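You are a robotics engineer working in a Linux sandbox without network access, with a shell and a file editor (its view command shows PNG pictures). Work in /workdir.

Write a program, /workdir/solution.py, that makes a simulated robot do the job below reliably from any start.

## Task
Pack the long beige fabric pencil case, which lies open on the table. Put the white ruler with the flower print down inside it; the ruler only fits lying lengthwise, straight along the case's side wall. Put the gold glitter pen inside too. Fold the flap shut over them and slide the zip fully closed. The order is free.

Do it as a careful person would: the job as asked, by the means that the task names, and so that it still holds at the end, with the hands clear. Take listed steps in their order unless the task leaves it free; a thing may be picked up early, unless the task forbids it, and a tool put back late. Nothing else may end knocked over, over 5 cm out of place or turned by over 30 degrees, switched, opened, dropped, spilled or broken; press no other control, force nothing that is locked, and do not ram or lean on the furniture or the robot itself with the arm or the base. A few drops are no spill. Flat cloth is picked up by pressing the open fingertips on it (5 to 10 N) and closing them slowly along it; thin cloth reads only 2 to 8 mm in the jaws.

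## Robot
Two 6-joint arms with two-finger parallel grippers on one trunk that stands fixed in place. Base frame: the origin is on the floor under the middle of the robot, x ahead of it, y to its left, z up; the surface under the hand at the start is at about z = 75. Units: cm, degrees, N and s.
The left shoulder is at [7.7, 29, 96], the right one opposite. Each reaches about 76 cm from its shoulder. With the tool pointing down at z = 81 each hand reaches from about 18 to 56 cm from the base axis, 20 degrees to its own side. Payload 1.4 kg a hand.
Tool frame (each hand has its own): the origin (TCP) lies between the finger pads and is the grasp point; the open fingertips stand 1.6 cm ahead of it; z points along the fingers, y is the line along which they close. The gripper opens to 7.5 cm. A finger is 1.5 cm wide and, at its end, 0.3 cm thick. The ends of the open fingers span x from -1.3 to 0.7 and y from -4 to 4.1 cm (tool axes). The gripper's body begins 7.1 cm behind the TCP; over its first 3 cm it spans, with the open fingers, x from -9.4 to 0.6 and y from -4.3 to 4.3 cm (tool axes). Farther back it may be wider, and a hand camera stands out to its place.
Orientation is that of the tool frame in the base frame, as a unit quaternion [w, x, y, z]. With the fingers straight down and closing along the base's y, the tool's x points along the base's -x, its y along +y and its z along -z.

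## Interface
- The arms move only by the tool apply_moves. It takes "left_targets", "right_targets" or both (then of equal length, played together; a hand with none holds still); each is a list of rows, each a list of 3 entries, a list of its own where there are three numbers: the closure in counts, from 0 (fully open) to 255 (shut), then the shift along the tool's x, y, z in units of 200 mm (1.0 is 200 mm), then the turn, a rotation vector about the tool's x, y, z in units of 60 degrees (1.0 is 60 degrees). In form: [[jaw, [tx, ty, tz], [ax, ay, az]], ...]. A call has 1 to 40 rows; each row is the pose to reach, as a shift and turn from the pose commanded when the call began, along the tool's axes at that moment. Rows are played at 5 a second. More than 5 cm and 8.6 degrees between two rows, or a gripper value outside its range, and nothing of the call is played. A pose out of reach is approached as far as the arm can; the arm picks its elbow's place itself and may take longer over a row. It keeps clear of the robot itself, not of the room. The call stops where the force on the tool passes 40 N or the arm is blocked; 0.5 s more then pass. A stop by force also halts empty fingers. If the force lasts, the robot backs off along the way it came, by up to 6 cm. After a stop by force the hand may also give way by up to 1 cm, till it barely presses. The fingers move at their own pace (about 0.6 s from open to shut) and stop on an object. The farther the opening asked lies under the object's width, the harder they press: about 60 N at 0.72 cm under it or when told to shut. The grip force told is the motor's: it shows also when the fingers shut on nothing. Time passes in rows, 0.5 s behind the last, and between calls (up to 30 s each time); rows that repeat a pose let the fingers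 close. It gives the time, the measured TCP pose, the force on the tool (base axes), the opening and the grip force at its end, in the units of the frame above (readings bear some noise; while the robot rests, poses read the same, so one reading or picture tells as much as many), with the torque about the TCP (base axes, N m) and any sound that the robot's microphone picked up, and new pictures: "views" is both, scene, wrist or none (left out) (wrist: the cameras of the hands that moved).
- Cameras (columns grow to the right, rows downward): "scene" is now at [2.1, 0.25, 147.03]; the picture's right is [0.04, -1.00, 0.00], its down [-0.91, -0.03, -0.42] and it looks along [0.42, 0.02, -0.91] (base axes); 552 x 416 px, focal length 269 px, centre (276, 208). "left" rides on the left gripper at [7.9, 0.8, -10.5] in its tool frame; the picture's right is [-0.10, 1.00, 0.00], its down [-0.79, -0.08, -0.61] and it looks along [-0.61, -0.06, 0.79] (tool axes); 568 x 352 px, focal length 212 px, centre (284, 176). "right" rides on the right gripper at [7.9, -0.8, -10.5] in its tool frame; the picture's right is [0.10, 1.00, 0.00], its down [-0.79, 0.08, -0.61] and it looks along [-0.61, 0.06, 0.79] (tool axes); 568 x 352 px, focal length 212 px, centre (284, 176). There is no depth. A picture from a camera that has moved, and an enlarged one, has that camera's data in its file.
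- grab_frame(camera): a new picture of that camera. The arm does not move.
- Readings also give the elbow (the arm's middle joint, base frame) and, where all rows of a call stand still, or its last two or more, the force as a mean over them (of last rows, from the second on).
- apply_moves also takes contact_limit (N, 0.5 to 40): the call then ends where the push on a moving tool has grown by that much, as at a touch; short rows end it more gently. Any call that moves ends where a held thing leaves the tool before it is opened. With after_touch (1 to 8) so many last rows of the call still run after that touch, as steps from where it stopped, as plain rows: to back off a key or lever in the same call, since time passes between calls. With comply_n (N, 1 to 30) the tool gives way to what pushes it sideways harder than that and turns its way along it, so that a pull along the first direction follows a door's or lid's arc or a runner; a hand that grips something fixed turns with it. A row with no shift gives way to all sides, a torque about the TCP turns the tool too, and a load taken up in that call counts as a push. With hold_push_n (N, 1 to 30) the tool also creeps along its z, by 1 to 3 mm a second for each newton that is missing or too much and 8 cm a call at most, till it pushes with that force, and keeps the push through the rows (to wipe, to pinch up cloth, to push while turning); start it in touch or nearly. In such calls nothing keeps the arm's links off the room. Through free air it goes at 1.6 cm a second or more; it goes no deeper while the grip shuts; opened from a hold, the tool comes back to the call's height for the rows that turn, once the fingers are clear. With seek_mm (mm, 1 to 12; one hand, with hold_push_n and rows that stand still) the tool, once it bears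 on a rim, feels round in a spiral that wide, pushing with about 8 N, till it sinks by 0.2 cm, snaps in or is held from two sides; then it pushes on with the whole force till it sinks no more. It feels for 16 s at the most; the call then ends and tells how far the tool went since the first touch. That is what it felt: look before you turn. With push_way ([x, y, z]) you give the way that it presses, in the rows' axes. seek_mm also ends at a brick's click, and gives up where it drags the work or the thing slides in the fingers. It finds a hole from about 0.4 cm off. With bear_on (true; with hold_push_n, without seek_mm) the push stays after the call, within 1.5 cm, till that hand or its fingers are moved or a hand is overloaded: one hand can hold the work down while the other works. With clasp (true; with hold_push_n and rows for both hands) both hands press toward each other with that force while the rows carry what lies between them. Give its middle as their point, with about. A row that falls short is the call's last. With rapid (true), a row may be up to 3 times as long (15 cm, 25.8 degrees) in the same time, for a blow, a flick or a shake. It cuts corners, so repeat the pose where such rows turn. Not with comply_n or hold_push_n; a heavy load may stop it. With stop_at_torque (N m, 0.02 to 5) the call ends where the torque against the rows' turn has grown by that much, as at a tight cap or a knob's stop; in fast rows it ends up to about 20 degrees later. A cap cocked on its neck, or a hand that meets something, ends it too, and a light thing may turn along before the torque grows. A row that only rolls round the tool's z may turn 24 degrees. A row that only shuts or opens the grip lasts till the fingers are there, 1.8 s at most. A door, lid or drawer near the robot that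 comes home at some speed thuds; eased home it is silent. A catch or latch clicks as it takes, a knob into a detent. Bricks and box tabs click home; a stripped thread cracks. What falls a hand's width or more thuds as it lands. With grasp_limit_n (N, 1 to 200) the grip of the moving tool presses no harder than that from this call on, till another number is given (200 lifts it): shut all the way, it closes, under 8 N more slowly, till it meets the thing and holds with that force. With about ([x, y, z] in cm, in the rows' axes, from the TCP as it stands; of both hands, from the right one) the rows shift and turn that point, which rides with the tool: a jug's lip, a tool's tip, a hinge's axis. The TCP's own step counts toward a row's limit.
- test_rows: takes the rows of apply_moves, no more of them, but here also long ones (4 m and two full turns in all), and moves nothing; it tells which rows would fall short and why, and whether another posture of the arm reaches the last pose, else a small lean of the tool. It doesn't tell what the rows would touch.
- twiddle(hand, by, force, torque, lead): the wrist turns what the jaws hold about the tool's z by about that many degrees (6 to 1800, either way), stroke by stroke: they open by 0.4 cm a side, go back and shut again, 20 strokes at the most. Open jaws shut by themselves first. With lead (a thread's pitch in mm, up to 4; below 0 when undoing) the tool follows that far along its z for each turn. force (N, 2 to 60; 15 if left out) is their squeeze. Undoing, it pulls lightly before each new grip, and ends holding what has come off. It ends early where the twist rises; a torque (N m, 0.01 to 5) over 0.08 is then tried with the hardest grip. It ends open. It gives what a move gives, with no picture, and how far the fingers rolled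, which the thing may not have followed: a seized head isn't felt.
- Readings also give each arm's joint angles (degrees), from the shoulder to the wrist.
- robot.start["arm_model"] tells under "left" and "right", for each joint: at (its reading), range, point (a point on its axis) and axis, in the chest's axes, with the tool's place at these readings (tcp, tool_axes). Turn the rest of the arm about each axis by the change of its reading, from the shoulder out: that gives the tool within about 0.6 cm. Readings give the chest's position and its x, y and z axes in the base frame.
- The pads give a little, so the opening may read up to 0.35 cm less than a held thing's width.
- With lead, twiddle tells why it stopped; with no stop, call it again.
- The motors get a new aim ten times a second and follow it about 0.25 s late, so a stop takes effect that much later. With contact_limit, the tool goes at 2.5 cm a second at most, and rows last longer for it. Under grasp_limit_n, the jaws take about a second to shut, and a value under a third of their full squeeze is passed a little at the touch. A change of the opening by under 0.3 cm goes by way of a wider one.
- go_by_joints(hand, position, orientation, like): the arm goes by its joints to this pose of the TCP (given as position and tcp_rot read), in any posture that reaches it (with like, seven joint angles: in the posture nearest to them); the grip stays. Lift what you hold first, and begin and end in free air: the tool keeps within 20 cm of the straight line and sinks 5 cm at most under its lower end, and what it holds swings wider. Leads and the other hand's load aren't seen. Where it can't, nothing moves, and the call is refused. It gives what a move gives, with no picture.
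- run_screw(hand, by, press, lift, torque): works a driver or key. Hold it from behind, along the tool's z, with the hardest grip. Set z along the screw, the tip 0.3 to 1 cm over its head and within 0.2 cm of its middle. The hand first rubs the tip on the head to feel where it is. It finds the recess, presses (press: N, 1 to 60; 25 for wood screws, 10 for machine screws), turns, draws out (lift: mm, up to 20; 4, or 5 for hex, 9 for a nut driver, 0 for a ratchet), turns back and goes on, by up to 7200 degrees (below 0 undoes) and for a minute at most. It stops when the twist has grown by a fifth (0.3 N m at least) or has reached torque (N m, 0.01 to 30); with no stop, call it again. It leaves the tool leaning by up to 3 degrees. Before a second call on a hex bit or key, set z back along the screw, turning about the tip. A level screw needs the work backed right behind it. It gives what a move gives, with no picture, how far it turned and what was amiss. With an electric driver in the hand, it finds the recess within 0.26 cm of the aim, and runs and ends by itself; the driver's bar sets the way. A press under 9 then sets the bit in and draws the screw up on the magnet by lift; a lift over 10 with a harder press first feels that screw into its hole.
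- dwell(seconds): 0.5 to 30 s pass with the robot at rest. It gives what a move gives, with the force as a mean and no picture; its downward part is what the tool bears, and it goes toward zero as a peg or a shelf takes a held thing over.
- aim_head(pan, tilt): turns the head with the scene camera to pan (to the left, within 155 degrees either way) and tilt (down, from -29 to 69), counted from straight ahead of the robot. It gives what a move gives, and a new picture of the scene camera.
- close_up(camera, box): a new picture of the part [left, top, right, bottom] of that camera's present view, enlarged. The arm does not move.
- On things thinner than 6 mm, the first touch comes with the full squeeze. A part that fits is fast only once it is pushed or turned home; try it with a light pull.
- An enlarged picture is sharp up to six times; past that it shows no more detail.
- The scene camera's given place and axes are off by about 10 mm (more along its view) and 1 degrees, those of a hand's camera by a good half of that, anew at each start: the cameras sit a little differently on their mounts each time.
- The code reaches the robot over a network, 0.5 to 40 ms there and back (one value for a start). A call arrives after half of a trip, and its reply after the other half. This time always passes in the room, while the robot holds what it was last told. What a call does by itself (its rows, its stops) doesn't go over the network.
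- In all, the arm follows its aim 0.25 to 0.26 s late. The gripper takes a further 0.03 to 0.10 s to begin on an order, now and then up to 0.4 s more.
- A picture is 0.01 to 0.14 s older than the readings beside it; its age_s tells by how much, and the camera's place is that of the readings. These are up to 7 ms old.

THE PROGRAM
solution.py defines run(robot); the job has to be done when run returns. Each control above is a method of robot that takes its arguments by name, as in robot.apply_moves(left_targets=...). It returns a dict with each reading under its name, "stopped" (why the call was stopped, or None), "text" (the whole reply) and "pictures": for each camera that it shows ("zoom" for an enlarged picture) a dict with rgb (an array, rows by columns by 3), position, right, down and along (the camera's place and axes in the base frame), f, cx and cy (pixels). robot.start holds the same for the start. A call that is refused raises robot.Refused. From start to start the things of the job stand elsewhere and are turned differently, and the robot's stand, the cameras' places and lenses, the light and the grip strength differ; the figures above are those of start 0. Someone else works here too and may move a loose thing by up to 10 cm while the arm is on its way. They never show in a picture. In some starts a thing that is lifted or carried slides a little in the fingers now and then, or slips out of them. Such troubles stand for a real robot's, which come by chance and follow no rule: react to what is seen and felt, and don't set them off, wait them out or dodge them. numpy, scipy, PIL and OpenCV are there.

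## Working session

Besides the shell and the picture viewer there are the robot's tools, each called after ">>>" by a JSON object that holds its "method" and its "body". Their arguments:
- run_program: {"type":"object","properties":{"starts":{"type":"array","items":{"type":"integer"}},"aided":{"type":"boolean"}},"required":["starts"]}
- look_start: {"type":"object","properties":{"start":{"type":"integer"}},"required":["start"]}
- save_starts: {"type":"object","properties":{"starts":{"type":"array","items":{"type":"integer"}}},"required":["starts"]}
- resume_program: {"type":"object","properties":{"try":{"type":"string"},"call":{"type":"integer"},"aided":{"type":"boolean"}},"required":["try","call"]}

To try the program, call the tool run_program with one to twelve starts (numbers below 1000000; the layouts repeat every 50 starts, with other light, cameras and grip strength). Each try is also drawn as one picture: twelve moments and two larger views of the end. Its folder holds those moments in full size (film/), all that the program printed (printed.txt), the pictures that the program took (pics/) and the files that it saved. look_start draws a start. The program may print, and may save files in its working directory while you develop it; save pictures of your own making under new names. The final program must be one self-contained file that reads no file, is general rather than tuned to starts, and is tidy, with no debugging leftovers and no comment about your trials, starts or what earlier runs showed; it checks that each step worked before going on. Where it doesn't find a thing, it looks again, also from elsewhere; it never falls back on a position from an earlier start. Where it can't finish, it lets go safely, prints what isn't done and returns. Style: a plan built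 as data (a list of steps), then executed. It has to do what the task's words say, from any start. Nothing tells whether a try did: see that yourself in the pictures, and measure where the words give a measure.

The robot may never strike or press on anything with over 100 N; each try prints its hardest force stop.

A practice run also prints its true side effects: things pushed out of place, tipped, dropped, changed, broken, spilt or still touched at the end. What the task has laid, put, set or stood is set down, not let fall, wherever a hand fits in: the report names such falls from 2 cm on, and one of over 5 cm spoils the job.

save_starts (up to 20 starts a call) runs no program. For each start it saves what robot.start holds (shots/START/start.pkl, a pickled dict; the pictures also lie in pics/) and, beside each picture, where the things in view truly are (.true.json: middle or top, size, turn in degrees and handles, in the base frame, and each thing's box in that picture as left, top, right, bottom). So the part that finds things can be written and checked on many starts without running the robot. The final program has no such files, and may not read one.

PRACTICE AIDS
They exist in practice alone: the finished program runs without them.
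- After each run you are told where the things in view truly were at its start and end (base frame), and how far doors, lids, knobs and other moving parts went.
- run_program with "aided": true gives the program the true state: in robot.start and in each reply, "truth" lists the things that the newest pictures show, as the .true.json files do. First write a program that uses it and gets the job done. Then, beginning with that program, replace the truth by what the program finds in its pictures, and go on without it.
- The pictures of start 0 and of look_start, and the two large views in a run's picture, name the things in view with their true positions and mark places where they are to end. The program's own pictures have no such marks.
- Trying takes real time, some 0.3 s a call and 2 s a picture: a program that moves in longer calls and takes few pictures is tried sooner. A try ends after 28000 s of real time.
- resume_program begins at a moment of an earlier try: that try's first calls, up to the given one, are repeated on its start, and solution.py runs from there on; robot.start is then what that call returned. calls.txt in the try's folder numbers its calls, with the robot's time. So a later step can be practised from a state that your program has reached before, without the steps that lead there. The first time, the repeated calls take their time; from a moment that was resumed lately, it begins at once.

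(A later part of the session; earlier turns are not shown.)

>>> {"method": "run_program", "body": {"starts": [1400,1404,1408,1412,1416,1420,1424,1428,1432,1436,1440,1444], "aided": true}}

```text
start 1400: the program ran to its end; ended at 348 s after 254 calls; force stops 0; side effects: none; picture: runs/061_start1400/film.png
truly, at the start (base frame, cm): floral ruler middle [36.7, 27.3, 75.1], turned -14.0 degrees; pencil case top [33.3, 1.5, 75.3], turned -76.0 degrees; glitter pen middle [46.1, -27.7, 75.6], turned 6.0 degrees; pencil case flap middle [30.2, 0.7, 78.9], turned to 110.0 degrees (shut 0.0, open 110.0); pencil case zip middle [31.5, 8.9, 79.5], slid to 16.0 (shut 0.0, open 16.0); pencil case middle [33.3, 1.5, 77.0], turned -76.0 degrees; key ring middle [35.6, -9.4, 76.9], turned to -0.2 degrees (shut -5.0, open 110.0); zebra bookmark middle [58.3, -17.2, 76.5], turned -90.0 degrees; bird bookmark middle [60.2, -11.6, 76.5], turned -90.0 degrees; wrapped craft mat middle [58.1, -28.9, 75.1], turned -91.0 degrees; wrapped notebook middle [62.4, -15.1, 75.8], turned -90.0 degrees; tape dispenser middle [66.0, 11.5, 78.6], turned -4.0 degrees; pencil middle [64.2, -23.4, 75.4], turned -180.0 degrees; bear sticky note pack middle [57.6, -38.0, 75.2], turned -90.0 degrees; rubber stamp middle [55.0, 44.0, 78.9], turned -90.0 degrees
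truly, at the end (base frame, cm): pencil case top [33.3, 1.3, 75.3], turned -76.0 degrees; pencil case flap middle [32.1, 1.1, 78.7], turned to -0.0 degrees (shut 0.0, open 110.0); pencil case zip middle [35.4, -6.8, 79.5], slid to 0.0 (shut 0.0, open 16.0); clear sticky note pack middle [56.7, -58.0, 75.2], turned -90.0 degrees; bear sticky note pack middle [57.6, -38.0, 75.2], turned -90.0 degrees; cat index tab pack middle [59.6, -45.7, 75.2], turned -89.0 degrees
truly, parts that move: pencil case flap turns from 0 (shut) to 110 (open) degrees: 110 at the start, -0 to 110 on the way, -0 at the end; pencil case zip slides from 0 (shut) to 160 (open) mm: 160 at the start, -0 to 160 on the way, 0 at the end; key ring turns from -5 (shut) to 110 (open) degrees: -0.2 at the start, -3.4 to -0.2 on the way, -3.4 at the end; stapler arm turns from 0 (shut) to 9 (open) degrees: -0 at the start, -0 to -0 on the way, -0 at the end; pen button slides from 0 (shut) to 4 (open) mm: -0 at the start, -0 to -0 on the way, -0 at the end; letter scale tare button slides from 0 (shut) to 2 (open) mm: -0 at the start, -0 to -0 on the way, -0 at the end

start 1404: the program ran to its end; ended at 326 s after 251 calls; force stops 0; side effects: none; picture: runs/061_start1404/film.png
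truly, at the start (base frame, cm): floral ruler middle [29.7, 19.5, 75.1], turned 79.0 degrees; pencil case top [41.5, -11.4, 75.3], turned 45.0 degrees; glitter pen middle [35.9, -28.4, 75.6], turned 124.0 degrees; pencil case flap middle [43.8, -13.6, 78.9], turned to 110.0 degrees (shut 0.0, open 110.0); pencil case zip middle [36.2, -16.8, 79.5], slid to 16.0 (shut 0.0, open 16.0); pencil case middle [41.5, -11.4, 77.0], turned 45.0 degrees; key ring middle [49.5, -3.7, 76.9], turned to -0.2 degrees (shut -5.0, open 110.0); zebra bookmark middle [58.3, -22.2, 76.5], turned -90.0 degrees; wrapped craft mat middle [58.1, -33.9, 75.1], turned -91.0 degrees; bird bookmark middle [60.2, -16.6, 76.5], turned -90.0 degrees; bear sticky note pack middle [57.6, -43.0, 75.2], turned -90.0 degrees; wrapped notebook middle [62.4, -20.1, 75.8], turned -90.0 degrees; pencil middle [64.2, -28.4, 75.4], turned -180.0 degrees; glue tape roller middle [64.8, -33.3, 75.7], turned -90.0 degrees; tape dispenser middle [66.0, 6.5, 78.6], turned -4.0 degrees
truly, at the end (base frame, cm): pencil case top [41.4, -11.0, 75.3], turned 45.0 degrees; pencil case flap middle [42.3, -11.9, 78.7], turned to -0.0 degrees (shut 0.0, open 110.0); pencil case zip middle [47.3, -5.0, 79.5], slid to 0.0 (shut 0.0, open 16.0)
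truly, parts that move: pencil case flap turns from 0 (shut) to 110 (open) degrees: 110 at the start, -0 to 110 on the way, -0 at the end; pencil case zip slides from 0 (shut) to 160 (open) mm: 160 at the start, -0 to 160 on the way, 0 at the end; key ring turns from -5 (shut) to 110 (open) degrees: -0.2 at the start, -3.3 to -0.2 on the way, -3.3 at the end; stapler arm turns from 0 (shut) to 9 (open) degrees: -0 at the start, -0 to -0 on the way, -0 at the end; pen button slides from 0 (shut) to 4 (open) mm: -0 at the start, -0 to -0 on the way, -0 at the end

start 1408: the program ran to its end; ended at 356 s after 251 calls; force stops 0; side effects: none; picture: runs/061_start1408/film.png
truly, at the start (base frame, cm): floral ruler middle [47.4, 17.9, 75.1], turned -98.0 degrees; pencil case top [33.4, -10.2, 75.3], turned -98.0 degrees; glitter pen middle [32.3, -27.9, 75.6], turned -99.0 degrees; pencil case flap middle [30.2, -9.8, 78.9], turned to 110.0 degrees (shut 0.0, open 110.0); pencil case zip middle [34.5, -2.7, 79.5], slid to 16.0 (shut 0.0, open 16.0); key ring middle [31.5, -21.1, 76.9], turned to -0.2 degrees (shut -5.0, open 110.0); pencil case middle [33.4, -10.2, 77.0], turned -98.0 degrees; zebra bookmark middle [58.3, -22.2, 76.5], turned -90.0 degrees; bird bookmark middle [60.2, -16.6, 76.5], turned -90.0 degrees; wrapped craft mat middle [58.1, -33.9, 75.1], turned -91.0 degrees; wrapped notebook middle [62.4, -20.1, 75.8], turned -90.0 degrees; pencil middle [64.2, -28.4, 75.4], turned -180.0 degrees; bear sticky note pack middle [57.6, -43.0, 75.2], turned -90.0 degrees; glue tape roller middle [64.8, -33.3, 75.7], turned -90.0 degrees; heart corner bookmark middle [68.1, -23.6, 76.6], turned -90.0 degrees; tape dispenser middle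 [66.0, 6.5, 78.6], turned -4.0 degrees
truly, at the end (base frame, cm): pencil case top [33.0, -10.3, 75.3], turned -99.0 degrees; pencil case flap middle [31.8, -10.2, 78.7], turned to -0.0 degrees (shut 0.0, open 110.0); pencil case zip middle [31.8, -18.7, 79.5], slid to 0.0 (shut 0.0, open 16.0); key ring middle [31.0, -21.4, 77.0], turned to 3.8 degrees (shut -5.0, open 110.0); bear sticky note pack middle [57.6, -43.0, 75.2], turned -90.0 degrees; clear sticky note pack middle [56.7, -63.0, 75.2], turned -90.0 degrees
truly, parts that move: pencil case flap turns from 0 (shut) to 110 (open) degrees: 110 at the start, -0 to 110 on the way, -0 at the end; pencil case zip slides from 0 (shut) to 160 (open) mm: 160 at the start, -0 to 160 on the way, 0 at the end; key ring turns from -5 (shut) to 110 (open) degrees: -0.2 at the start, -0.3 to 7.3 on the way, 3.8 at the end; stapler arm turns from 0 (shut) to 9 (open) degrees: -0 at the start, -0 to -0 on the way, -0 at the end; pen button slides from 0 (shut) to 4 (open) mm: -0 at the start, -0 to -0 on the way, -0 at the end; letter scale tare button slides from 0 (shut) to 2 (open) mm: -0 at the start, -0 to -0 on the way, -0 at the end

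start 1412: the program ran to its end; ended at 320 s after 237 calls; force stops 0; side effects: none; picture: runs/061_start1412/film.png
truly, at the start (base frame, cm): floral ruler middle [40.7, 25.4, 75.1], turned 121.0 degrees; pencil case top [39.6, 2.6, 75.3], turned -122.0 degrees; glitter pen middle [26.3, -6.5, 75.6], turned 88.0 degrees; pencil case flap middle [36.9, 4.3, 78.9], turned to 110.0 degrees (shut 0.0, open 110.0); key ring middle [33.4, -6.6, 76.9], turned to -0.2 degrees (shut -5.0, open 110.0); pen button middle [26.1, -13.9, 75.5], slid to -0.0 (shut 0.0, open 0.4); pencil case middle [39.6, 2.6, 77.0], turned -122.0 degrees; zebra bookmark middle [58.3, -12.1, 76.5], turned -90.0 degrees; bird bookmark middle [60.2, -6.5, 76.5], turned -90.0 degrees; wrapped craft mat middle [58.1, -23.9, 75.1], turned -91.0 degrees; wrapped notebook middle [62.4, -10.1, 75.8], turned -90.0 degrees; pencil middle [64.2, -18.4, 75.4], turned -180.0 degrees; bear sticky note pack middle [57.6, -33.0, 75.2], turned -90.0 degrees; tape dispenser middle [66.0, 16.5, 78.6], turned -4.0 degrees; glue tape roller middle [64.8, -23.2, 75.7], turned -90.0 degrees; heart corner bookmark middle [68.1, -13.5, 76.6], turned -90.0 degrees
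truly, at the end (base frame, cm): pencil case top [39.3, 2.2, 75.3], turned -122.0 degrees; pencil case flap middle [38.2, 2.9, 78.7], turned to -0.0 degrees (shut 0.0, open 110.0); pencil case zip middle [34.8, -4.9, 79.5], slid to 0.0 (shut 0.0, open 16.0); clear sticky note pack middle [56.7, -53.0, 75.2], turned -90.0 degrees
truly, parts that move: pencil case flap turns from 0 (shut) to 110 (open) degrees: 110 at the start, -0 to 110 on the way, -0 at the end; key ring turns from -5 (shut) to 110 (open) degrees: -0.2 at the start, -4.1 to -0.2 on the way, -4.1 at the end; pen button slides from 0 (shut) to 4 (open) mm: -0 at the start, -0 to -0 on the way, -0 at the end; stapler arm turns from 0 (shut) to 9 (open) degrees: -0 at the start, -0 to -0 on the way, -0 at the end; pencil case zip slides from 0 (shut) to 160 (open) mm: 160 at the start, -0 to 160 on the way, 0 at the end; letter scale tare button slides from 0 (shut) to 2 (open) mm: -0 at the start, -0 to -0 on the way, -0 at the end

start 1416: the program ran to its end; ended at 1275 s after 912 calls; force stops 0; side effects: none; picture: runs/061_start1416/film.png
truly, at the start (base frame, cm): floral ruler middle [28.5, 24.1, 75.1], turned -58.0 degrees; pencil case top [36.2, 6.5, 75.3], turned -32.0 degrees; glitter pen middle [42.1, -9.3, 75.6], turned -173.0 degrees; pencil case flap middle [34.5, 3.8, 78.9], turned to 110.0 degrees (shut 0.0, open 110.0); pencil case zip middle [29.8, 10.5, 79.5], slid to 16.0 (shut 0.0, open 16.0); pencil case middle [36.2, 6.5, 77.0], turned -32.0 degrees; key ring middle [45.4, 0.3, 76.9], turned to -0.2 degrees (shut -5.0, open 110.0); zebra bookmark middle [58.3, -17.2, 76.5], turned -90.0 degrees; bird bookmark middle [60.2, -11.6, 76.5],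 turned -90.0 degrees; tape dispenser middle [66.0, 11.5, 78.6], turned -4.0 degrees; wrapped notebook middle [62.4, -15.1, 75.8], turned -90.0 degrees; rubber stamp middle [55.0, 44.0, 78.9], turned -90.0 degrees
truly, at the end (base frame, cm): floral ruler middle [34.7, 5.9, 75.4], turned -115.0 degrees; pencil case top [34.4, 6.4, 75.3], turned -26.0 degrees; glitter pen middle [34.8, 6.3, 76.1], turned -28.0 degrees; pencil case flap middle [33.7, 4.9, 79.1], turned to 28.8 degrees (shut 0.0, open 110.0); pencil case zip middle [38.8, 4.3, 79.5], slid to 3.52 (shut 0.0, open 16.0); clear sticky note pack middle [56.7, -58.0, 75.2], turned -90.0 degrees; bear sticky note pack middle [57.6, -38.0, 75.2], turned -90.0 degrees; cat index tab pack middle [59.6, -45.7, 75.2], turned -89.0 degrees
truly, parts that move: pencil case flap turns from 0 (shut) to 110 (open) degrees: 110 at the start, -0 to 110 on the way, 28.8 at the end; pencil case zip slides from 0 (shut) to 160 (open) mm: 160 at the start, 34.6 to 160 on the way, 35.2 at the end; key ring turns from -5 (shut) to 110 (open) degrees: -0.2 at the start, -5 to -0.2 on the way, -5 at the end; stapler arm turns from 0 (shut) to 9 (open) degrees: -0 at the start, -0 to -0 on the way, -0 at the end; pen button slides from 0 (shut) to 4 (open) mm: -0 at the start, -0 to -0 on the way, -0 at the end; letter scale tare button slides from 0 (shut) to 2 (open) mm: -0 at the start, -0 to -0 on the way, -0 at the end
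[305] close_zip: the fingers missed the slider
[364] close_zip: the fingers missed the slider
[488] close_zip: the fingers missed the slider
[546] close_zip: the fingers missed the slider
[606] close_zip: the fingers missed the slider
[667] close_zip: the fingers missed the slider
[725] close_zip: the fingers missed the slider
[784] close_zip: the fingers missed the slider
[843] close_zip: the fingers missed the slider
[902] close_zip: the fingers missed the slider
[962] close_zip: the fingers missed the slider
[1023] close_zip: the fingers missed the slider
[1082] close_zip: the fingers missed the slider
[1137] close_zip: the fingers missed the slider
[1198] close_zip: the fingers missed the slider
[1257] close_zip: the fingers missed the slider

start 1420: the program ran to its end; ended at 543 s after 414 calls; force stops 0; side effects: none; picture: runs/061_start1420/film.png
truly, at the start (base frame, cm): floral ruler middle [48.3, 28.2, 75.1], turned 105.0 degrees; pencil case top [47.6, 15.6, 75.3], turned 125.0 degrees; glitter pen middle [42.3, -17.8, 75.6], turned -12.0 degrees; pencil case flap middle [50.2, 17.4, 78.9], turned to 110.0 degrees (shut 0.0, open 110.0); key ring middle [41.5, 24.8, 76.9], turned to -0.2 degrees (shut -5.0, open 110.0); pen button middle [35.1, -16.2, 75.5], slid to -0.0 (shut 0.0, open 0.4); pencil case middle [47.6, 15.6, 77.0], turned 125.0 degrees; rubber stamp middle [60.0, 49.0, 78.9], turned -90.0 degrees; zebra bookmark middle [63.3, -12.2, 76.5], turned -90.0 degrees; bird bookmark middle [65.2, -6.6, 76.5], turned -90.0 degrees
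truly, at the end (base frame, cm): pencil case top [47.7, 15.8, 75.3], turned 131.0 degrees; pencil case flap middle [48.6, 16.6, 78.7], turned to 0.3 degrees (shut 0.0, open 110.0); pencil case zip middle [42.2, 22.2, 79.5], slid to 0.0 (shut 0.0, open 16.0); key ring middle [40.7, 24.5, 76.9], turned to 1.9 degrees (shut -5.0, open 110.0); rubber stamp middle [60.0, 49.0, 78.9], turned -90.0 degrees; stapler arm middle [60.5, 63.8, 79.1], turned to -0.0 degrees (shut 0.0, open 9.0)
truly, parts that move: pencil case flap turns from 0 (shut) to 110 (open) degrees: 110 at the start, -0 to 110 on the way, 0.3 at the end; key ring turns from -5 (shut) to 110 (open) degrees: -0.2 at the start, -0.2 to 9.5 on the way, 1.9 at the end; pen button slides from 0 (shut) to 4 (open) mm: -0 at the start, -0 to -0 on the way, -0 at the end; pencil case zip slides from 0 (shut) to 160 (open) mm: 160 at the start, -0 to 160 on the way, 0 at the end; stapler arm turns from 0 (shut) to 9 (open) degrees: -0 at the start, -0 to -0 on the way, -0 at the end; letter scale tare button slides from 0 (shut) to 2 (open) mm: -0 at the start, -0 to -0 on the way, -0 at the end
[250] close_zip: the right arm stopped short: stopped in row 8 (right hand): the arm was blocked (hand on something o
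[301] close_zip: the right arm stopped short: stopped in row 6 (right hand): the held thing left the tool; the comman
[375] close_zip: the fingers missed the slider

start 1424: the program ran to its end; ended at 328 s after 234 calls; force stops 0; side effects: none; picture: runs/061_start1424/film.png
truly, at the start (base frame, cm): floral ruler middle [48.0, 17.8, 75.1], turned -173.0 degrees; pencil case top [48.0, -5.2, 75.3], turned -159.0 degrees; glitter pen middle [42.1, -28.3, 75.6], turned 102.0 degrees; pencil case flap middle [46.9, -2.2, 78.9], turned to 110.0 degrees (shut 0.0, open 110.0); key ring middle [37.5, -8.8, 76.9], turned to -0.2 degrees (shut -5.0, open 110.0); pencil case middle [48.0, -5.2, 77.0], turned -159.0 degrees; zebra bookmark middle [63.3, -22.2, 76.5], turned -90.0 degrees; rubber stamp middle [60.0, 39.0, 78.9], turned -90.0 degrees; bird bookmark middle [65.2, -16.6, 76.5], turned -90.0 degrees; stapler arm middle [60.5, 53.8, 79.1], turned to -0.0 degrees (shut 0.0, open 9.0); wrapped craft mat middle [63.1, -33.9, 75.1], turned -91.0 degrees; stapler middle [60.5, 54.0, 76.6], turned -84.0 degrees; wrapped notebook middle [67.4, -20.1, 75.8], turned -90.0 degrees; pencil middle [69.2, -28.4, 75.4], turned -180.0 degrees; bear sticky note pack middle [62.6, -43.0, 75.2], turned -90.0 degrees; glue tape roller middle [69.8, -33.3, 75.7], turned -90.0 degrees
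truly, at the end (base frame, cm): pencil case top [47.4, -5.0, 75.3], turned -161.0 degrees; pencil case flap middle [47.0, -3.9, 78.7], turned to -0.0 degrees (shut 0.0, open 110.0); pencil case zip middle [39.5, -7.9, 79.5], slid to 0.0 (shut 0.0, open 16.0)
truly, parts that move: pencil case flap turns from 0 (shut) to 110 (open) degrees: 110 at the start, -0 to 110 on the way, -0 at the end; key ring turns from -5 (shut) to 110 (open) degrees: -0.2 at the start, -3.7 to -0.2 on the way, -3.7 at the end; stapler arm turns from 0 (shut) to 9 (open) degrees: -0 at the start, -0 to -0 on the way, -0 at the end; pencil case zip slides from 0 (shut) to 160 (open) mm: 160 at the start, -0 to 160 on the way, 0 at the end; pen button slides from 0 (shut) to 4 (open) mm: -0 at the start, -0 to -0 on the way, -0 at the end; letter scale tare button slides from 0 (shut) to 2 (open) mm: -0 at the start, -0 to -0 on the way, -0 at the end

start 1428: the program ran to its end; ended at 394 s after 280 calls; force stops 0; side effects: none; picture: runs/061_start1428/film.png
truly, at the start (base frame, cm): floral ruler middle [47.6, 26.9, 75.1], turned 106.0 degrees; pencil case top [38.1, 3.2, 75.3], turned 172.0 degrees; glitter pen middle [31.6, -14.2, 75.6], turned -121.0 degrees; pencil case flap middle [38.5, 6.3, 78.9], turned to 110.0 degrees (shut 0.0, open 110.0); key ring middle [27.2, 5.1, 76.9], turned to -0.2 degrees (shut -5.0, open 110.0); pencil case middle [38.1, 3.2, 77.0], turned 172.0 degrees; rubber stamp middle [55.0, 49.0, 78.9], turned -90.0 degrees; stapler arm middle [55.5, 63.9, 79.1], turned to -0.0 degrees (shut 0.0, open 9.0); stapler middle [55.5, 64.0, 76.6], turned -84.0 degrees; zebra bookmark middle [58.3, -12.1, 76.5], turned -90.0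 degrees; bird bookmark middle [60.2, -6.5, 76.5], turned -90.0 degrees; wrapped notebook middle [62.4, -10.1, 75.8], turned -90.0 degrees; wrapped craft mat middle [58.1, -23.9, 75.1], turned -91.0 degrees
truly, at the end (base frame, cm): pencil case top [37.6, 3.5, 75.3], turned 172.0 degrees; pencil case flap middle [37.8, 4.7, 78.7], turned to 0.2 degrees (shut 0.0, open 110.0); pencil case zip middle [29.3, 4.5, 79.5], slid to 0.0 (shut 0.0, open 16.0); clear sticky note pack middle [56.7, -53.0, 75.2], turned -90.0 degrees
truly, parts that move: pencil case flap turns from 0 (shut) to 110 (open) degrees: 110 at the start, -0 to 110 on the way, 0.2 at the end; key ring turns from -5 (shut) to 110 (open) degrees: -0.2 at the start, -4.5 to -0.2 on the way, -4.5 at the end; stapler arm turns from 0 (shut) to 9 (open) degrees: -0 at the start, -0 to -0 on the way, -0 at the end; pencil case zip slides from 0 (shut) to 160 (open) mm: 160 at the start, -0 to 160 on the way, 0 at the end; letter scale tare button slides from 0 (shut) to 2 (open) mm: -0 at the start, -0 to -0 on the way, -0 at the end; pen button slides from 0 (shut) to 4 (open) mm: -0 at the start, -0 to -0 on the way, -0 at the end

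start 1432: the program ran to its end; ended at 399 s after 304 calls; force stops 0; side effects: none; picture: runs/061_start1432/film.png
truly, at the start (base frame, cm): floral ruler middle [42.5, 20.0, 75.1], turned -4.0 degrees; pencil case top [51.3, 2.4, 75.3], turned 81.0 degrees; glitter pen middle [32.7, -14.7, 75.6], turned -149.0 degrees; pencil case flap middle [54.4, 1.9, 78.9], turned to 110.0 degrees (shut 0.0, open 110.0); key ring middle [53.4, 13.3, 76.9], turned to -0.2 degrees (shut -5.0, open 110.0); pencil case middle [51.3, 2.4, 77.0], turned 81.0 degrees; zebra bookmark middle [63.3, -22.2, 76.5], turned -90.0 degrees; bird bookmark middle [65.2, -16.6, 76.5], turned -90.0 degrees; wrapped notebook middle [67.4, -20.1, 75.8], turned -90.0 degrees; rubber stamp middle [60.0, 39.0, 78.9], turned -90.0 degrees; wrapped craft mat middle [63.1, -33.9, 75.1], turned -91.0 degrees
truly, at the end (base frame, cm): pencil case top [51.1, 2.4, 75.3], turned 80.0 degrees; pencil case flap middle [52.3, 2.2, 78.7], turned to -0.0 degrees (shut 0.0, open 110.0); pencil case zip middle [52.5, 10.7, 79.5], slid to 0.0 (shut 0.0, open 16.0)
truly, parts that move: pencil case flap turns from 0 (shut) to 110 (open) degrees: 110 at the start, -0 to 110 on the way, -0 at the end; key ring turns from -5 (shut) to 110 (open) degrees: -0.2 at the start, -3.8 to -0.2 on the way, -3.8 at the end; stapler arm turns from 0 (shut) to 9 (open) degrees: -0 at the start, -0 to -0 on the way, -0 at the end; pencil case zip slides from 0 (shut) to 160 (open) mm: 160 at the start, -0 to 160 on the way, 0 at the end; pen button slides from 0 (shut) to 4 (open) mm: -0 at the start, -0 to -0 on the way, -0 at the end; letter scale tare button slides from 0 (shut) to 2 (open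) mm: -0 at the start, -0 to -0 on the way, -0 at the end
[166] pack_pen: the pen is not where it was

start 1436: the program ran to its end; ended at 336 s after 244 calls; force stops 0; side effects: none; picture: runs/061_start1436/film.png
truly, at the start (base frame, cm): floral ruler middle [41.9, 24.0, 75.1], turned -31.0 degrees; pencil case top [51.7, 3.9, 75.3], turned 177.0 degrees; glitter pen middle [44.9, -9.1, 75.6], turned 109.0 degrees; pencil case flap middle [51.9, 7.1, 78.9], turned to 110.0 degrees (shut 0.0, open 110.0); key ring middle [40.6, 4.9, 76.9], turned to -0.2 degrees (shut -5.0, open 110.0); pencil case middle [51.7, 3.9, 77.0], turned 177.0 degrees; zebra bookmark middle [68.3, -17.2, 76.5], turned -90.0 degrees
truly, at the end (base frame, cm): pencil case top [51.3, 4.0, 75.3], turned 176.0 degrees; pencil case flap middle [51.4, 5.2, 78.7], turned to -0.0 degrees (shut 0.0, open 110.0); pencil case zip middle [42.9, 4.6, 79.5], slid to 0.0 (shut 0.0, open 16.0)
truly, parts that move: pencil case flap turns from 0 (shut) to 110 (open) degrees: 110 at the start, -0 to 110 on the way, -0 at the end; key ring turns from -5 (shut) to 110 (open) degrees: -0.2 at the start, -3.7 to -0.2 on the way, -3.7 at the end; pencil case zip slides from 0 (shut) to 160 (open) mm: 160 at the start, -0 to 160 on the way, 0 at the end; pen button slides from 0 (shut) to 4 (open) mm: -0 at the start, -0 to -0 on the way, -0 at the end; letter scale tare button slides from 0 (shut) to 2 (open) mm: -0 at the start, -0 to -0 on the way, -0 at the end; stapler arm turns from 0 (shut) to 9 (open) degrees: -0 at the start, -0 to -0 on the way, -0 at the end

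start 1440: the program ran to its end; ended at 329 s after 243 calls; force stops 0; side effects: none; picture: runs/061_start1440/film.png
truly, at the start (base frame, cm): floral ruler middle [38.9, 12.5, 75.1], turned -169.0 degrees; pencil case top [45.0, -9.4, 75.3], turned 127.0 degrees; glitter pen middle [47.0, -32.9, 75.6], turned -144.0 degrees; pencil case flap middle [47.5, -7.5, 78.9], turned to 110.0 degrees (shut 0.0, open 110.0); pencil case middle [45.0, -9.4, 77.0], turned 127.0 degrees; key ring middle [38.6, -0.4, 76.9], turned to -0.2 degrees (shut -5.0, open 110.0); rubber stamp middle [60.0, 39.0, 78.9], turned -90.0 degrees; stapler arm middle [60.5, 53.8, 79.1], turned to -0.0 degrees (shut 0.0, open 9.0); stapler middle [60.5, 54.0, 76.6], turned -84.0 degrees; zebra bookmark middle [63.3, -22.2, 76.5], turned -90.0 degrees; wrapped craft mat middle [63.1, -33.9, 75.1], turned -91.0 degrees; bird bookmark middle [65.2, -16.6, 76.5], turned -90.0 degrees
truly, at the end (base frame, cm): floral ruler middle [44.6, -10.0, 75.4], turned -143.0 degrees; pencil case top [44.7, -9.3, 75.3], turned 127.0 degrees; pencil case flap middle [45.7, -8.6, 78.7], turned to -0.0 degrees (shut 0.0, open 110.0); pencil case zip middle [39.6, -2.6, 79.5], slid to 0.0 (shut 0.0, open 16.0)
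truly, parts that move: pencil case flap turns from 0 (shut) to 110 (open) degrees: 110 at the start, 0 to 110 on the way, -0 at the end; key ring turns from -5 (shut) to 110 (open) degrees: -0.2 at the start, -3.3 to -0.2 on the way, -3.3 at the end; stapler arm turns from 0 (shut) to 9 (open) degrees: -0 at the start, -0 to -0 on the way, -0 at the end; pencil case zip slides from 0 (shut) to 160 (open) mm: 160 at the start, -0 to 160 on the way, 0 at the end; pen button slides from 0 (shut) to 4 (open) mm: -0 at the start, -0 to -0 on the way, -0 at the end

start 1444: the program ran to its end; ended at 315 s after 236 calls; force stops 0; side effects: none; picture: runs/061_start1444/film.png
truly, at the start (base frame, cm): floral ruler middle [32.6, 23.4, 75.1], turned 162.0 degrees; pencil case top [46.1, 8.4, 75.3], turned -139.0 degrees; glitter pen middle [44.7, -11.4, 75.6], turned -58.0 degrees; pencil case flap middle [44.0, 10.8, 78.9], turned to 110.0 degrees (shut 0.0, open 110.0); key ring middle [37.5, 1.4, 76.9], turned to -0.2 degrees (shut -5.0, open 110.0); pencil case middle [46.1, 8.4, 77.0], turned -139.0 degrees; zebra bookmark middle [63.3, -17.2, 76.5], turned -90.0 degrees; bird bookmark middle [65.2, -11.6, 76.5], turned -90.0 degrees
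truly, at the end (base frame, cm): pencil case top [45.0, 7.8, 75.3], turned -138.0 degrees; pencil case flap middle [44.2, 8.8, 78.7], turned to -0.0 degrees (shut 0.0, open 110.0); pencil case zip middle [38.8, 2.2, 79.5], slid to 0.0 (shut 0.0, open 16.0)
truly, parts that move: pencil case flap turns from 0 (shut) to 110 (open) degrees: 110 at the start, -0 to 110 on the way, -0 at the end; key ring turns from -5 (shut) to 110 (open) degrees: -0.2 at the start, -3.9 to -0.2 on the way, -3.9 at the end; stapler arm turns from 0 (shut) to 9 (open) degrees: -0 at the start, -0 to -0 on the way, -0 at the end; pencil case zip slides from 0 (shut) to 160 (open) mm: 160 at the start, -0 to 160 on the way, 0 at the end; pen button slides from 0 (shut) to 4 (open) mm: -0 at the start, -0 to -0 on the way, -0 at the end; letter scale tare button slides from 0 (shut) to 2 (open) mm: -0 at the start, -0 to -0 on the way, -0 at the end
```

```bash
cd /workdir && grep -n 'flap\b' runs/061_start1416/log.txt | head -0; awk '/^station/{p=1} p' runs/061_start1416/log.txt | grep -v 'holder \[' | cut -c1-230 | head -90
```

```text
station 20.0 left [lean -0 -0 cam 180]
  sight case l q 0.98 change [-0.24 -0.14 -0.09] [ 0.05  0.65 -0.56] err [-0.12  0.97 -0.1 ]
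  [182s] squeezed l gap 4.70 miss [-0.06  0.02  0.01] | case [-0.02  0.66 -0.1 ] 1 t0 flap 0.7 zip 16.0
  sight case l q 1.00 change [ 0.01 -0.33 -0.05] [-0.01 -0.21 -0.47] err [-0.03  0.99 -0.05]
  [198s] pressed [-0.04 -0.77  3.6 ] F [1.4, -3.2, 10.3] l gap 0.00 miss [0. 0. 0.] | case [-0.04  0.99 -0.05] 2 t0 flap -0.0 zip 16.0
  sight case l q 1.00 change [ 0.02  0.01 -0.04] [-0.01 -0.22  0.08] err [-0.05  0.98 -0.01]
flap True True True
  sight case l q 0.99 change [ 0.22  0.37 -0.12] [-0.21  0.24  0.08] err [-0.29  0.6   0.11]
  slider -7.25 true -7.45 sign 0.133 2.530
   expected [-7.45]
stretch -7.3 0.5 hold 7.6 room 2.6 left 10 [lean -10 -0 cam 180] holder 5 [lean 34 -45 cam -155]
  sight case r q 0.96 change [-0.02 -0.18 -0.06] [ 0.   -0.08  0.24] err [-0.25  0.8   0.17]
  [229s] held [ 7.45 -0.14  3.5 ] F [0.2, 1.2, 11.7] r gap 0.00 miss [0. 0. 0.] | case [-0.25  0.8   0.17] 1 t0 flap -0.0 zip 16.0
  sight case l q 1.00 change [-0.13 -0.23 -0.11] [ 0.01  0.3  -0.7 ] err [-0.15  1.03  0.28]
  [244s] pinched [-7.21  0.1   4.15] from 3.98 l gap 0.48 miss [0.09 0.06 0.03] | case [-0.17  0.89  0.28] 3 t0 flap -0.0 zip 16.0
  [246s] drawn -4.7 [-3.74  0.12  4.34] F [-6.0, 5.1, -0.8] l gap 0.48 miss [0. 0. 0.] | case [-0.03  0.86  0.38] 3 t1 flap -0.0 zip 12.67
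  [248s] drawn -2.1 [-1.27  0.21  4.49] F [-3.7, 1.8, -0.4] l gap 0.47 miss [0. 0. 0.] | case [-0.03  0.86  0.48] 3 t2 flap -0.0 zip 10.35
  [250s] drawn 0.5 [1.29 0.28 4.6 ] F [-8.5, 4.7, -1.2] l gap 0.47 miss [0. 0. 0.] | case [0.05 0.92 0.68] 3 t3 flap -0.0 zip 7.96
  [263s] zipped l gap 7.50 miss [ 0.1   0.09 -0.16] flap -0.0 zip 7.95
  sight case r q 0.96 change [0.15 0.3  0.15] [0.13 0.27 2.14] err [-0.17  0.57  0.12]
  slider 0.70 true 0.60 sign 0.291 7.817
   expected [1.09]
stretch 0.7 9.0 hold -7.6 room 2.5 right 12 [lean -0 -8 cam 180] holder 11 [lean -0 42 cam -165]
  sight case l q 1.00 change [-0.29 -0.46  0.07] [-0.02  0.21 -0.73] err [0.11 1.02 0.05]
  [288s] held [-7.88 -0.02  3.81] F [0.9, -0.2, 14.5] l gap 0.02 miss [0. 0. 0.] | case [0.12 1.02 0.05] 2 t0 flap -0.0 zip 7.95
  sight case r q 0.99 change [ 0.06  0.27 -0.06] [-0.02 -0.13  0.91] err [-0.02  0.7   0.12]
   >> stopped in row 2 (right hand): the held thing left the tool; the commanded pose is now the measured one []
  [305s] pinched [0.74 0.14 4.54] from 4.25 r gap 0.01 miss [ 0.01 -0.   -0.01] | case [-0.02  0.7   0.12] 1 t0 flap -0.0 zip 8.1
Trying to close the zip: the fingers missed the slider
survey case [1.84]
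  sight case r q 0.97 change [-0.02  0.19 -0.11] [ 0.12  0.25 -1.19] err [-0.25  0.5   0.11]
  slider 0.60 true 0.45 sign 0.322 9.241
   expected [1.16]
stretch 0.6 9.0 hold -7.6 room 2.5 right 12 [lean -0 -8 cam 180] holder 11 [lean -0 42 cam -165]
  sight case l q 0.95 change [-0.28 -0.47  0.24] [ 0.01  0.15 -0.76] err [ 0.02  0.97 -0.13]
  [349s] held [-7.81  0.01  3.58] F [-1.2, -0.4, 14.6] l gap 0.01 miss [0. 0. 0.] | case [-0.03  1.05 -0.13] 2 t0 flap 25.1 zip 8.1
  sight case r q 0.99 change [-0.13  0.3  -0.06] [-0.01 -0.24  0.66] err [ 0.12  0.76 -0.07]
  [364s] pinched [ 0.55 -0.08  4.18] from 4.00 r gap 0.04 miss [-0.08 -0.04  0.18] | case [ 0.2   0.81 -0.07] 1 t0 flap 16.0 zip 8.16
Trying to close the zip: the fingers missed the slider
survey case [1.85]
  sight case r q 0.98 change [-0.03  0.22 -0.1 ] [ 0.15  0.33 -1.14] err [-0.17  0.49  0.09]
  slider 0.60 true 0.38 sign 0.219 6.336
   expected [1.21]
stretch 0.6 9.0 hold -7.6 room 2.5 right 12 [lean -0 -8 cam 180] holder 11 [lean -0 42 cam -165]
  sight case l q 0.81 change [ 1.01 -1.57 -0.06] [-0.   -0.05 -1.26] err [-1.22  2.03  0.16]
  [408s] held [-8.08  0.18  3.49] F [-3.2, -0.5, 13.2] l gap 0.00 miss [0. 0. 0.] | case [-1.28  2.12  0.16] 2 t0 flap 55.5 zip 8.17
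  sight case r q 0.99 change [-1.42  1.17  0.14] [-0.14 -0.07  1.36] err [0.17 0.94 0.02]
  [427s] pinched [0.63 0.32 3.58] from 3.40 r gap 0.49 miss [0.19 0.25 0.18] | case [0.17 0.95 0.02] 1 t0 flap 59.2 zip 8.17
  [429s] drawn 3.4 [3.11 0.21 3.49] F [-7.1, -1.5, 0.0] r gap 0.47 miss [0. 0. 0.] | case [0.17 0.95 0.02] 1 t0 flap 51.3 zip 6.07
  [431s] drawn 6.2 [5.28 0.16 3.46] F [-8.2, -1.2, 1.0] r gap 0.47 miss [0. 0. 0.] | case [0.17 0.95 0.02] 1 t0 flap 34.1 zip 3.97
  [434s] drawn 9.0 [5.98 0.04 3.46] F [-12.9, 1.8, 0.7] r gap 0.46 miss [0. 0. 0.] | case [0.31 0.92 0.02] 1 t0 flap 30.5 zip 3.5
  [436s] drawn 9.0 [7.18 0.17 3.46] F [-18.1, 0.0, -0.1] r gap 0.46 miss [0. 0. 0.] | case [1.42 1.04 0.02] 1 t0 flap 30.0 zip 3.46
  [450s] zipped r gap 7.49 miss [-0.15  0.13  0.04] flap 29.9 zip 3.46
  sight case r q 0.96 change [ 0.58 -0.09 -0.08] [0.06 0.47 3.16] err [-0.26  0.66  0.09]
  slider 5.25 true 5.09 sign 0.150 3.144
   expected [6.58]
stretch 5.2 9.0 hold -7.6 room 2.3 right 12 [lean -0 -8 cam 180] holder 16 [lean -0 28 cam -123]
  sight case l q 0.99 change [-0.27 -0.52  0.04] [ 0.04  0.19 -0.95] err [0.   1.18 0.06]
  [473s] held [-7.84 -0.15  4.05] F [-2.1, 0.1, 16.3] l gap 0.00 miss [0. 0. 0.] | case [0.06 1.1  0.06] 2 t0 flap 29.9 zip 3.46
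  sight case r q 0.98 change [-0.05  0.27  0.03] [-0.01 -0.08  1.48] err [0.13 0.82 0.03]
  [488s] pinched [ 5.29 -0.08  4.2 ] from 4.27 r gap 0.01 miss [-0.   -0.09 -0.06] | case [0.08 0.91 0.03] 1 t0 flap 20.3 zip 3.47
Trying to close the zip: the fingers missed the slider
survey case [1.84]
  sight case l q 0.82 change [-0.14 -0.16 -0.01] [-0.32 -0.28 -1.42] err [-0.09  0.83  0.01]
  slider 8.40 true 5.03 sign 0.314 2.679
   expected [6.75]
stretch 8.4 9.0 hold -7.6 room 2.6 right 12 [lean -0 -8 cam 180] holder 18 [lean -0 14 cam -100]
  sight case l q 0.99 change [ 0.26 -0.05 -0.09] [-0.12 -0.17 -0.11] err [-0.36  0.89  0.1 ]
  [530s] held [-7.58 -0.29  3.87] F [-0.9, 1.1, 16.0] l gap 0.00 miss [0. 0. 0.] | case [-0.37  0.89  0.1 ] 1 t0 flap 28.6 zip 3.52
  sight case r q 0.99 change [-0.29  0.12  0.09] [-0.03  0.02  0.92] err [-0.06  0.77  0.01]
  [546s] pinched [8.47 0.2  3.52] from 3.28 r gap 0.00 miss [0.16 0.14 0.25] | case [0.02 0.82 0.01] 1 t0 flap 28.4 zip 3.52
Trying to close the zip: the fingers missed the slider
survey case [1.84]
  sight case l q 0.83 change [-0.11 -0.22 -0.03] [-0.31 -0.07 -1.66] err [-0.09  0.92  0.03]
  slider 8.35 true 5.03 sign 0.335 4.205
   expected [6.75]
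stretch 8.3 9.0 hold -7.6 room 2.6 right 12 [lean -0 -8 cam 180] holder 18 [lean -0 14 cam -100]
  sight case l q 1.00 change [ 0.17  0.05 -0.07] [-0.09 -0.15  0.16] err [-0.26  0.88  0.1 ]
  [590s] held [-7.69 -0.19  3.86] F [0.5, -0.5, 14.9] l gap 0.01 miss [0. 0. 0.] | case [-0.35  0.83  0.1 ] 2 t0 flap 23.4 zip 3.52
  sight case r q 1.00 change [-0.27  0.02  0.08] [0.04 0.   1.43] err [-0.06  0.82  0.02]
  [606s] pinched [8.42 0.19 3.47] from 3.26 r gap 0.00 miss [0.15 0.13 0.22] | case [0.03 0.86 0.02] 1 t0 flap 23.2 zip 3.52
Trying to close the zip: the fingers missed the slider
survey case [1.85]
  sight case l q 0.83 change [-0.16 -0.21 -0.06] [-0.28 -0.29 -1.41] err [-0.02  0.92  0.07]
  slider 8.45 true 5.03 sign 0.341 2.985
   expected [6.98]
stretch 8.4 9.0 hold -7.6 room 3.5 right 13 [lean -0 -0 cam 180] holder 16 [lean -0 28 cam -101]
  sight case l q 1.00 change [ 0.22  0.18 -0.07] [-0.    0.04  0.03] err [-0.25  0.75  0.13]
  [648s] held [-7.99 -0.22  4.19] F [-2.8, -0.3, 17.1] l gap 0.00 miss [0. 0. 0.] | case [-0.25  0.75  0.13] 1 t0 flap 28.8 zip 3.52
  sight case r q 0.97 change [-0.21 -0.15  0.17] [0.01 0.   0.95] err [-0.03  0.9  -0.03]
```

View /workdir/runs/061_start1416/film.png

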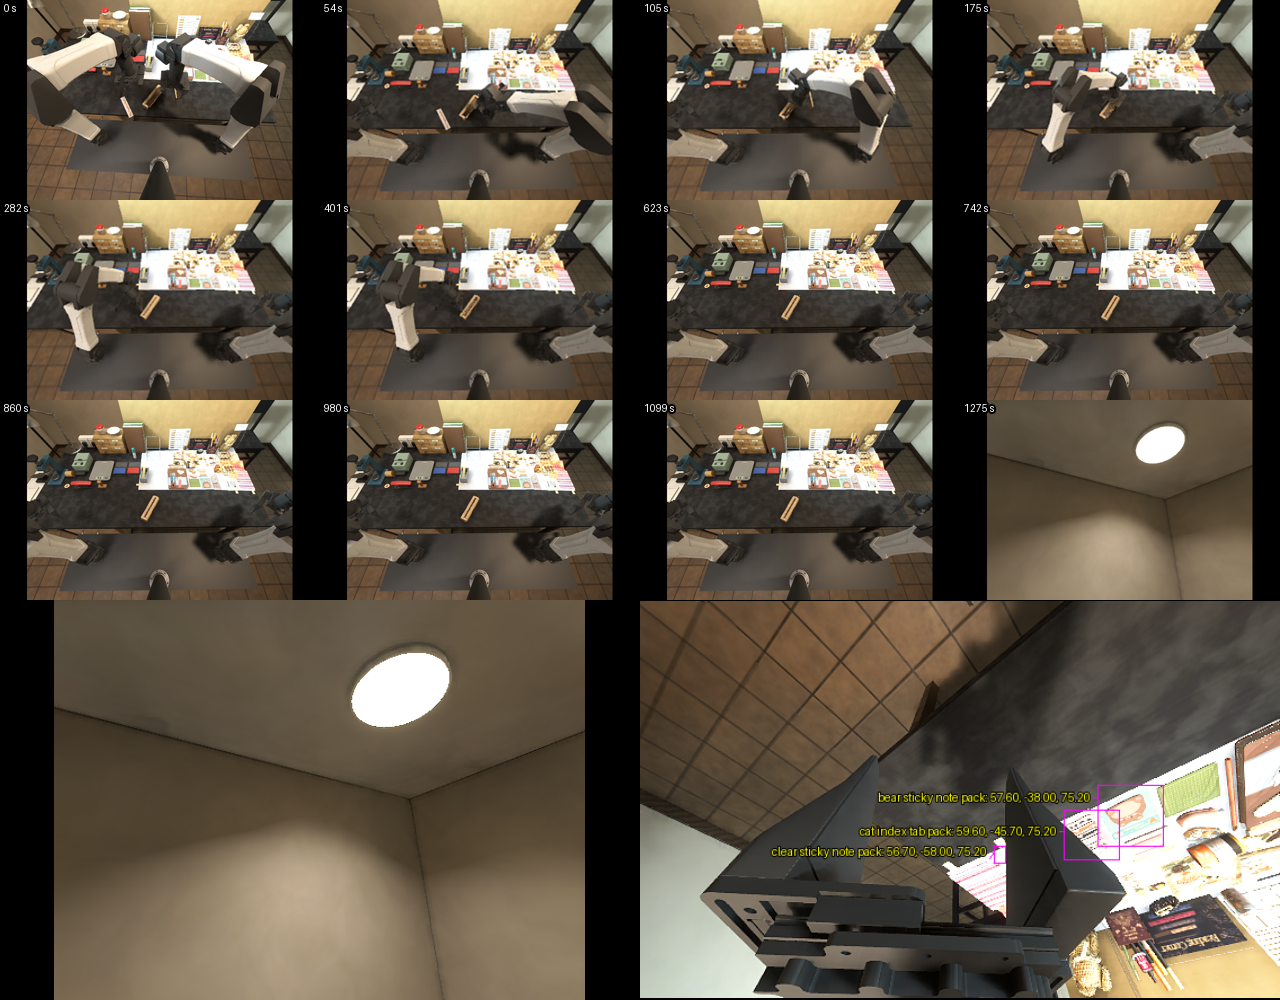

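```bash
cd /workdir && grep -n -E ' (30[0-9]|31[0-9]|32[0-5])\.[0-9]' runs/061_start1416/calls.txt | cut -c1-200 | head -30; grep -E '^(30[0-9]|31[0-9]|32[0-5])\.' runs/061_start1416/sends.txt | cut -c1-190; echo; awk '/^flap/{p=1} p' runs/061_start1420/log.txt | grep -v 'holder \[' | grep -v 'sight case' | cut -c1-200
```

```text
213:213 300.2 s apply_moves
214:214 300.9 s apply_moves
215:215 301.6 s apply_moves
216:216 302.4 s apply_moves
217:217 303.8 s apply_moves
218:218 305.2 s apply_moves
219:219 305.2 s test_rows
220:220 305.2 s test_rows
221:221 306.2 s dwell
222:222 307.5 s apply_moves
223:223 309.3 s apply_moves
224:224 310.0 s apply_moves
225:225 313.0 s apply_moves
226:226 314.4 s apply_moves
227:227 316.1 s apply_moves
228:228 316.8 s apply_moves
229:229 320.8 s apply_moves
230:230 321.8 s aim_head
231:231 321.9 s close_up
300.2 r n1 cmd [ 43.2  44.6  81.2  44.2   2.7 -75.1] lag [-0.2  0.6 -0.8  0.4 -0.  -0.1] off [0.3 0.4] z 81.77 F [0.8, 0.5, -0.7] J [43.4, 44.1, 0.0, 82.0, 43.8, 87.2, 75.0]
300.9 r n1 cmd [ 43.2  44.9  81.   44.3   3.1 -75.2] lag [-0.1  0.7 -0.2  0.   0.2 -0. ] off [0.4 0.5] z 82.00 F [-0.7, 0.1, 0.8] J [43.3, 44.3, 0.0, 81.2, 44.3, 87.0, 75.2]
301.6 r n1 cmd [ 43.3  45.1  82.   43.7   3.1 -75.2] lag [ 0.   0.8 -0.   0.2  0.1 -0. ] off [0.7 1. ] z 81.58 F [-5.0, -2.9, 1.1] J [43.2, 44.4, 0.0, 82.0, 43.5, 86.9, 75.1]
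302.4 r n1 cmd [ 43.5  45.2  80.9  44.4   2.8 -75.1] lag [-0.   0.7 -0.7  0.4  0.  -0. ] off [0.3 0.4] z 81.59 F [0.3, -0.6, 0.0] J [43.6, 44.5, 0.0, 81.6, 44.1, 87.2, 75.1]
303.8 r n3 cmd [ 43.5  45.2  80.9  44.4   2.8 -75.1] lag [ 0.2  0.9 -0.2  0.1 -0.2 -0. ] off [0.6 0.7] z 81.92 F [0.6, -0.1, -0.4] J [43.4, 44.4, 0.0, 81.1, 44.4, 87.0, 75.1]
305.2 l n4 cmd [-17.9  44.6 106.5  42.5 -33.3   1.8] lag [ 0.1  3.3  1.2 -4.5  7.1 -1.8] off [4.2 7.3] z 80.41 F [-1.6, 0.4, 15.9] J [18.0, 41.3, 0.0, 105.2, 47.1, 49.6, 3.6]
307.5 l n3 cmd [-17.9  44.6 106.5  42.5 -33.3   1.8] lag [-0.1  3.2  1.4 -5.5  8.3 -1.5] off [4.5 8.7] z 80.75 F [0.5, 0.8, 15.3] J [17.8, 41.5, 0.0, 105.0, 48.1, 48.4, 3.4]
309.3 l n6 cmd [-12.4  38.5  98.8  60.9 -40.1  -3.6] lag [ 0.5 -0.1 -1.3  2.3 -1.2 -0.1] off [0.9 1.6] z 83.90 F [-3.1, -1.1, -1.5] J [12.9, 38.7, 0.0, 99.9, 58.8, 51.2, -3.5]
310.0 l n1 cmd [-12.4  39.6  98.8  60.9 -40.6  -3.3] lag [ 0.3  0.8 -0.9  1.8 -1.7  0.3] off [0.5 2.7] z 83.98 F [-3.1, 0.0, 0.7] J [12.8, 38.8, 0.0, 99.6, 59.1, 51.1, -3.5]
313.0 l n12 cmd [ 55.2   4.6 104.3  73.8  -0.1  -7.2] lag [ 0.   1.7 -2.   2.8  1.2  1.3] off [0.5 3. ] z 95.90 F [-1.0, 0.1, -0.6] J [-55.2, 2.9, 0.0, 106.3, 71.1, 88.7, -8.4]
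314.4 r n3 cmd [ 43.4  44.4  81.2  44.4   3.  -75.1] lag [ 0. -0. -0.  0.  0.  0.] off [0. 0.] z 81.91 F [0.0, -0.1, 0.1] J [43.4, 44.4, 0.0, 81.1, 44.4, 87.0, 75.1]
316.1 r n6 cmd [ 43.1  38.4  78.2  52.5   3.  -74.9] lag [-0.  -0.8 -0.5  0.4  0.   0.1] off [0.9 1. ] z 86.59 F [1.7, 1.6, -1.5] J [43.1, 39.3, 0.0, 78.7, 52.2, 87.0, 75.0]
316.8 r n1 cmd [ 43.1  38.4  78.2  52.5   3.  -74.6] lag [-0.  -0.9 -0.5  0.4  0.   0.4] off [0.9 1.1] z 86.59 F [0.6, 1.4, -0.6] J [43.1, 39.3, 0.0, 78.7, 52.2, 87.0, 75.0]
320.8 r n17 cmd [-52.6   3.5 105.   69.5   0.4   7.8] lag [ 0.1  1.  -0.8  0.2 -0.  -0. ] off [0.3 0.4] z 96.17 F [-3.4, 5.5, -3.1] J [-52.7, 2.6, 0.0, 105.8, 69.3, 89.6, -7.8]

flap True True True
  slider -7.25 true -7.45 sign 0.131 4.636
   expected [-7.45]
stretch -7.3 0.5 hold 7.6 room 2.3 left 15 [lean 10 -0 cam -0] holder -3 [lean -0 56 cam -180]
   >> stopped in row 8 (right hand): the arm was blocked (hand on something outside); the commanded pose is now the measured one []
Trying to close the zip: the right arm stopped short: stopped in row 8 (right hand): the arm was blocked (hand on something outside); the commanded pose is now the measured one
survey case [1.62 1.49 1.45]
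  slider -7.25 true -7.45 sign 0.156 5.621
   expected [-7.45]
stretch -7.3 0.5 hold 7.6 room 2.4 right -11 [lean 0 24 cam -0] holder 15 [lean 29 -15 cam 60]
  [281s] held [7.88 0.29 3.53] F [-2.0, 0.8, 15.6] l gap 0.01 miss [0. 0. 0.] | case [-1.35 -0.02  0.06] -0 t0 flap -0.0 zip 16.0
  [299s] pinched [-7.21 -0.12  4.01] from 4.10 r gap 0.50 miss [0.08 0.11 0.18] | case [-1.49  0.12  0.03] 1 t0 flap -0.0 zip 16.0
   >> stopped in row 6 (right hand): the held thing left the tool; the commanded pose is now the measured one []
Trying to close the zip: the right arm stopped short: stopped in row 6 (right hand): the held thing left the tool; the commanded pose is now the measured one
survey case [1.62 1.48 1.49]
  slider -5.55 true -5.71 sign 0.077 1.450
   expected [-7.09 -4.51]
  slider -5.60 true -5.71 sign 0.127 1.698
   expected [-6.82 -4.24]
  slider -5.70 true -5.71 sign 0.282 3.420
   expected [-7.   -4.42]
stretch -5.7 0.5 hold 7.6 room 2.4 right -12 [lean 0 24 cam -0] holder 15 [lean 29 -15 cam 60]
  [358s] held [7.96 0.25 3.42] F [-3.7, -0.1, 15.0] l gap 0.00 miss [0. 0. 0.] | case [-1.41 -0.25 -0.05] 0 t0 flap -0.0 zip 14.26
   >> stopped in row 2 (right hand): the held thing left the tool; the commanded pose is now the measured one []
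  [375s] pinched [-5.74 -0.5   4.54] from 3.97 r gap 0.00 miss [0. 0. 0.] | case [-1.7  -0.2  -0.04] 1 t0 flap -0.0 zip 14.08
Trying to close the zip: the fingers missed the slider
survey case [1.62 1.48 1.43]
  slider -5.30 true -5.53 sign 0.076 1.393
   expected [-6.94 -4.36]
  slider -5.35 true -5.53 sign 0.153 1.143
   expected [-6.69 -4.11]
  slider -5.50 true -5.53 sign 0.268 2.011
   expected [-6.99 -4.41]
stretch -5.5 0.5 hold 7.6 room 2.4 right -15 [lean 0 24 cam -0] holder 15 [lean 29 -15 cam 60]
  [432s] held [7.92 0.09 3.46] F [-4.0, -0.3, 16.2] l gap 0.00 miss [0. 0. 0.] | case [-1.32 -0.11  0.  ] -0 t0 flap -0.0 zip 14.08
  [449s] pinched [-5.41 -0.19  3.98] from 4.08 r gap 0.52 miss [0.09 0.2  0.18] | case [-1.6   0.08  0.01] 1 t0 flap -0.0 zip 14.08
  [451s] drawn -3.5 [-2.4  -0.05  4.04] F [-4.9, -6.3, 2.1] r gap 0.53 miss [0. 0. 0.] | case [-1.6   0.08  0.01] 1 t0 flap -0.0 zip 11.32
  [452s] drawn -1.5 [-0.47  0.02  4.08] F [-8.6, -10.7, 1.1] r gap 0.53 miss [0. 0. 0.] | case [-1.6   0.08  0.01] 1 t0 flap -0.0 zip 9.43
  [454s] drawn 0.5 [1.87 0.11 4.14] F [-10.5, -12.9, 1.6] r gap 0.52 miss [0. 0. 0.] | case [-1.6   0.08  0.01] 1 t0 flap -0.0 zip 7.09
  [467s] zipped r gap 7.49 miss [-0.47  0.13 -0.1 ] flap -0.0 zip 7.03
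  slider 1.55 true 1.52 sign 0.063 2.509
   expected [1.99]
stretch 1.5 9.0 hold -7.6 room 2.7 left 20 [lean 0 -0 cam -0] holder 4 [lean -34 45 cam 25]
  [492s] held [-7.26  0.29  3.34] F [-3.9, -2.2, 13.5] r gap 0.00 miss [0. 0. 0.] | case [-1.28  0.12  0.06] 1 t0 flap -0.0 zip 7.03
  [508s] pinched [ 1.39 -0.05  3.88] from 3.78 l gap 0.44 miss [ 0.14 -0.09 -0.03] | case [-1.48  0.04  0.08] 1 t0 flap -0.0 zip 7.03
  [510s] drawn 4.0 [ 4.84 -0.09  3.98] F [6.8, -4.8, -0.7] l gap 0.44 miss [0. 0. 0.] | case [-1.48  0.04  0.08] 1 t0 flap -0.0 zip 3.8
  [512s] drawn 6.5 [7.23 0.02 4.  ] F [5.2, -2.3, 1.3] l gap 0.44 miss [0. 0. 0.] | case [-1.4  -0.03  0.08] 1 t0 flap -0.0 zip 1.44
  [514s] drawn 9.0 [8.8  0.04 4.  ] F [5.1, -4.8, 0.5] l gap 0.44 miss [0. 0. 0.] | case [-1.34  0.05  0.08] 1 t0 flap -0.0 zip -0.0
  [515s] drawn 9.0 [8.96 0.02 3.96] F [5.1, -6.6, 2.8] l gap 0.44 miss [0. 0. 0.] | case [-1.34  0.05  0.08] 1 t0 flap -0.0 zip -0.0
  [528s] zipped l gap 7.48 miss [ 0.11 -0.3   0.55] flap 0.3 zip 0.0
  slider 8.50 true 8.55 sign 0.177 5.797
   expected [9.03]
The ruler and the pen are in the case, and its zip is closed.
```

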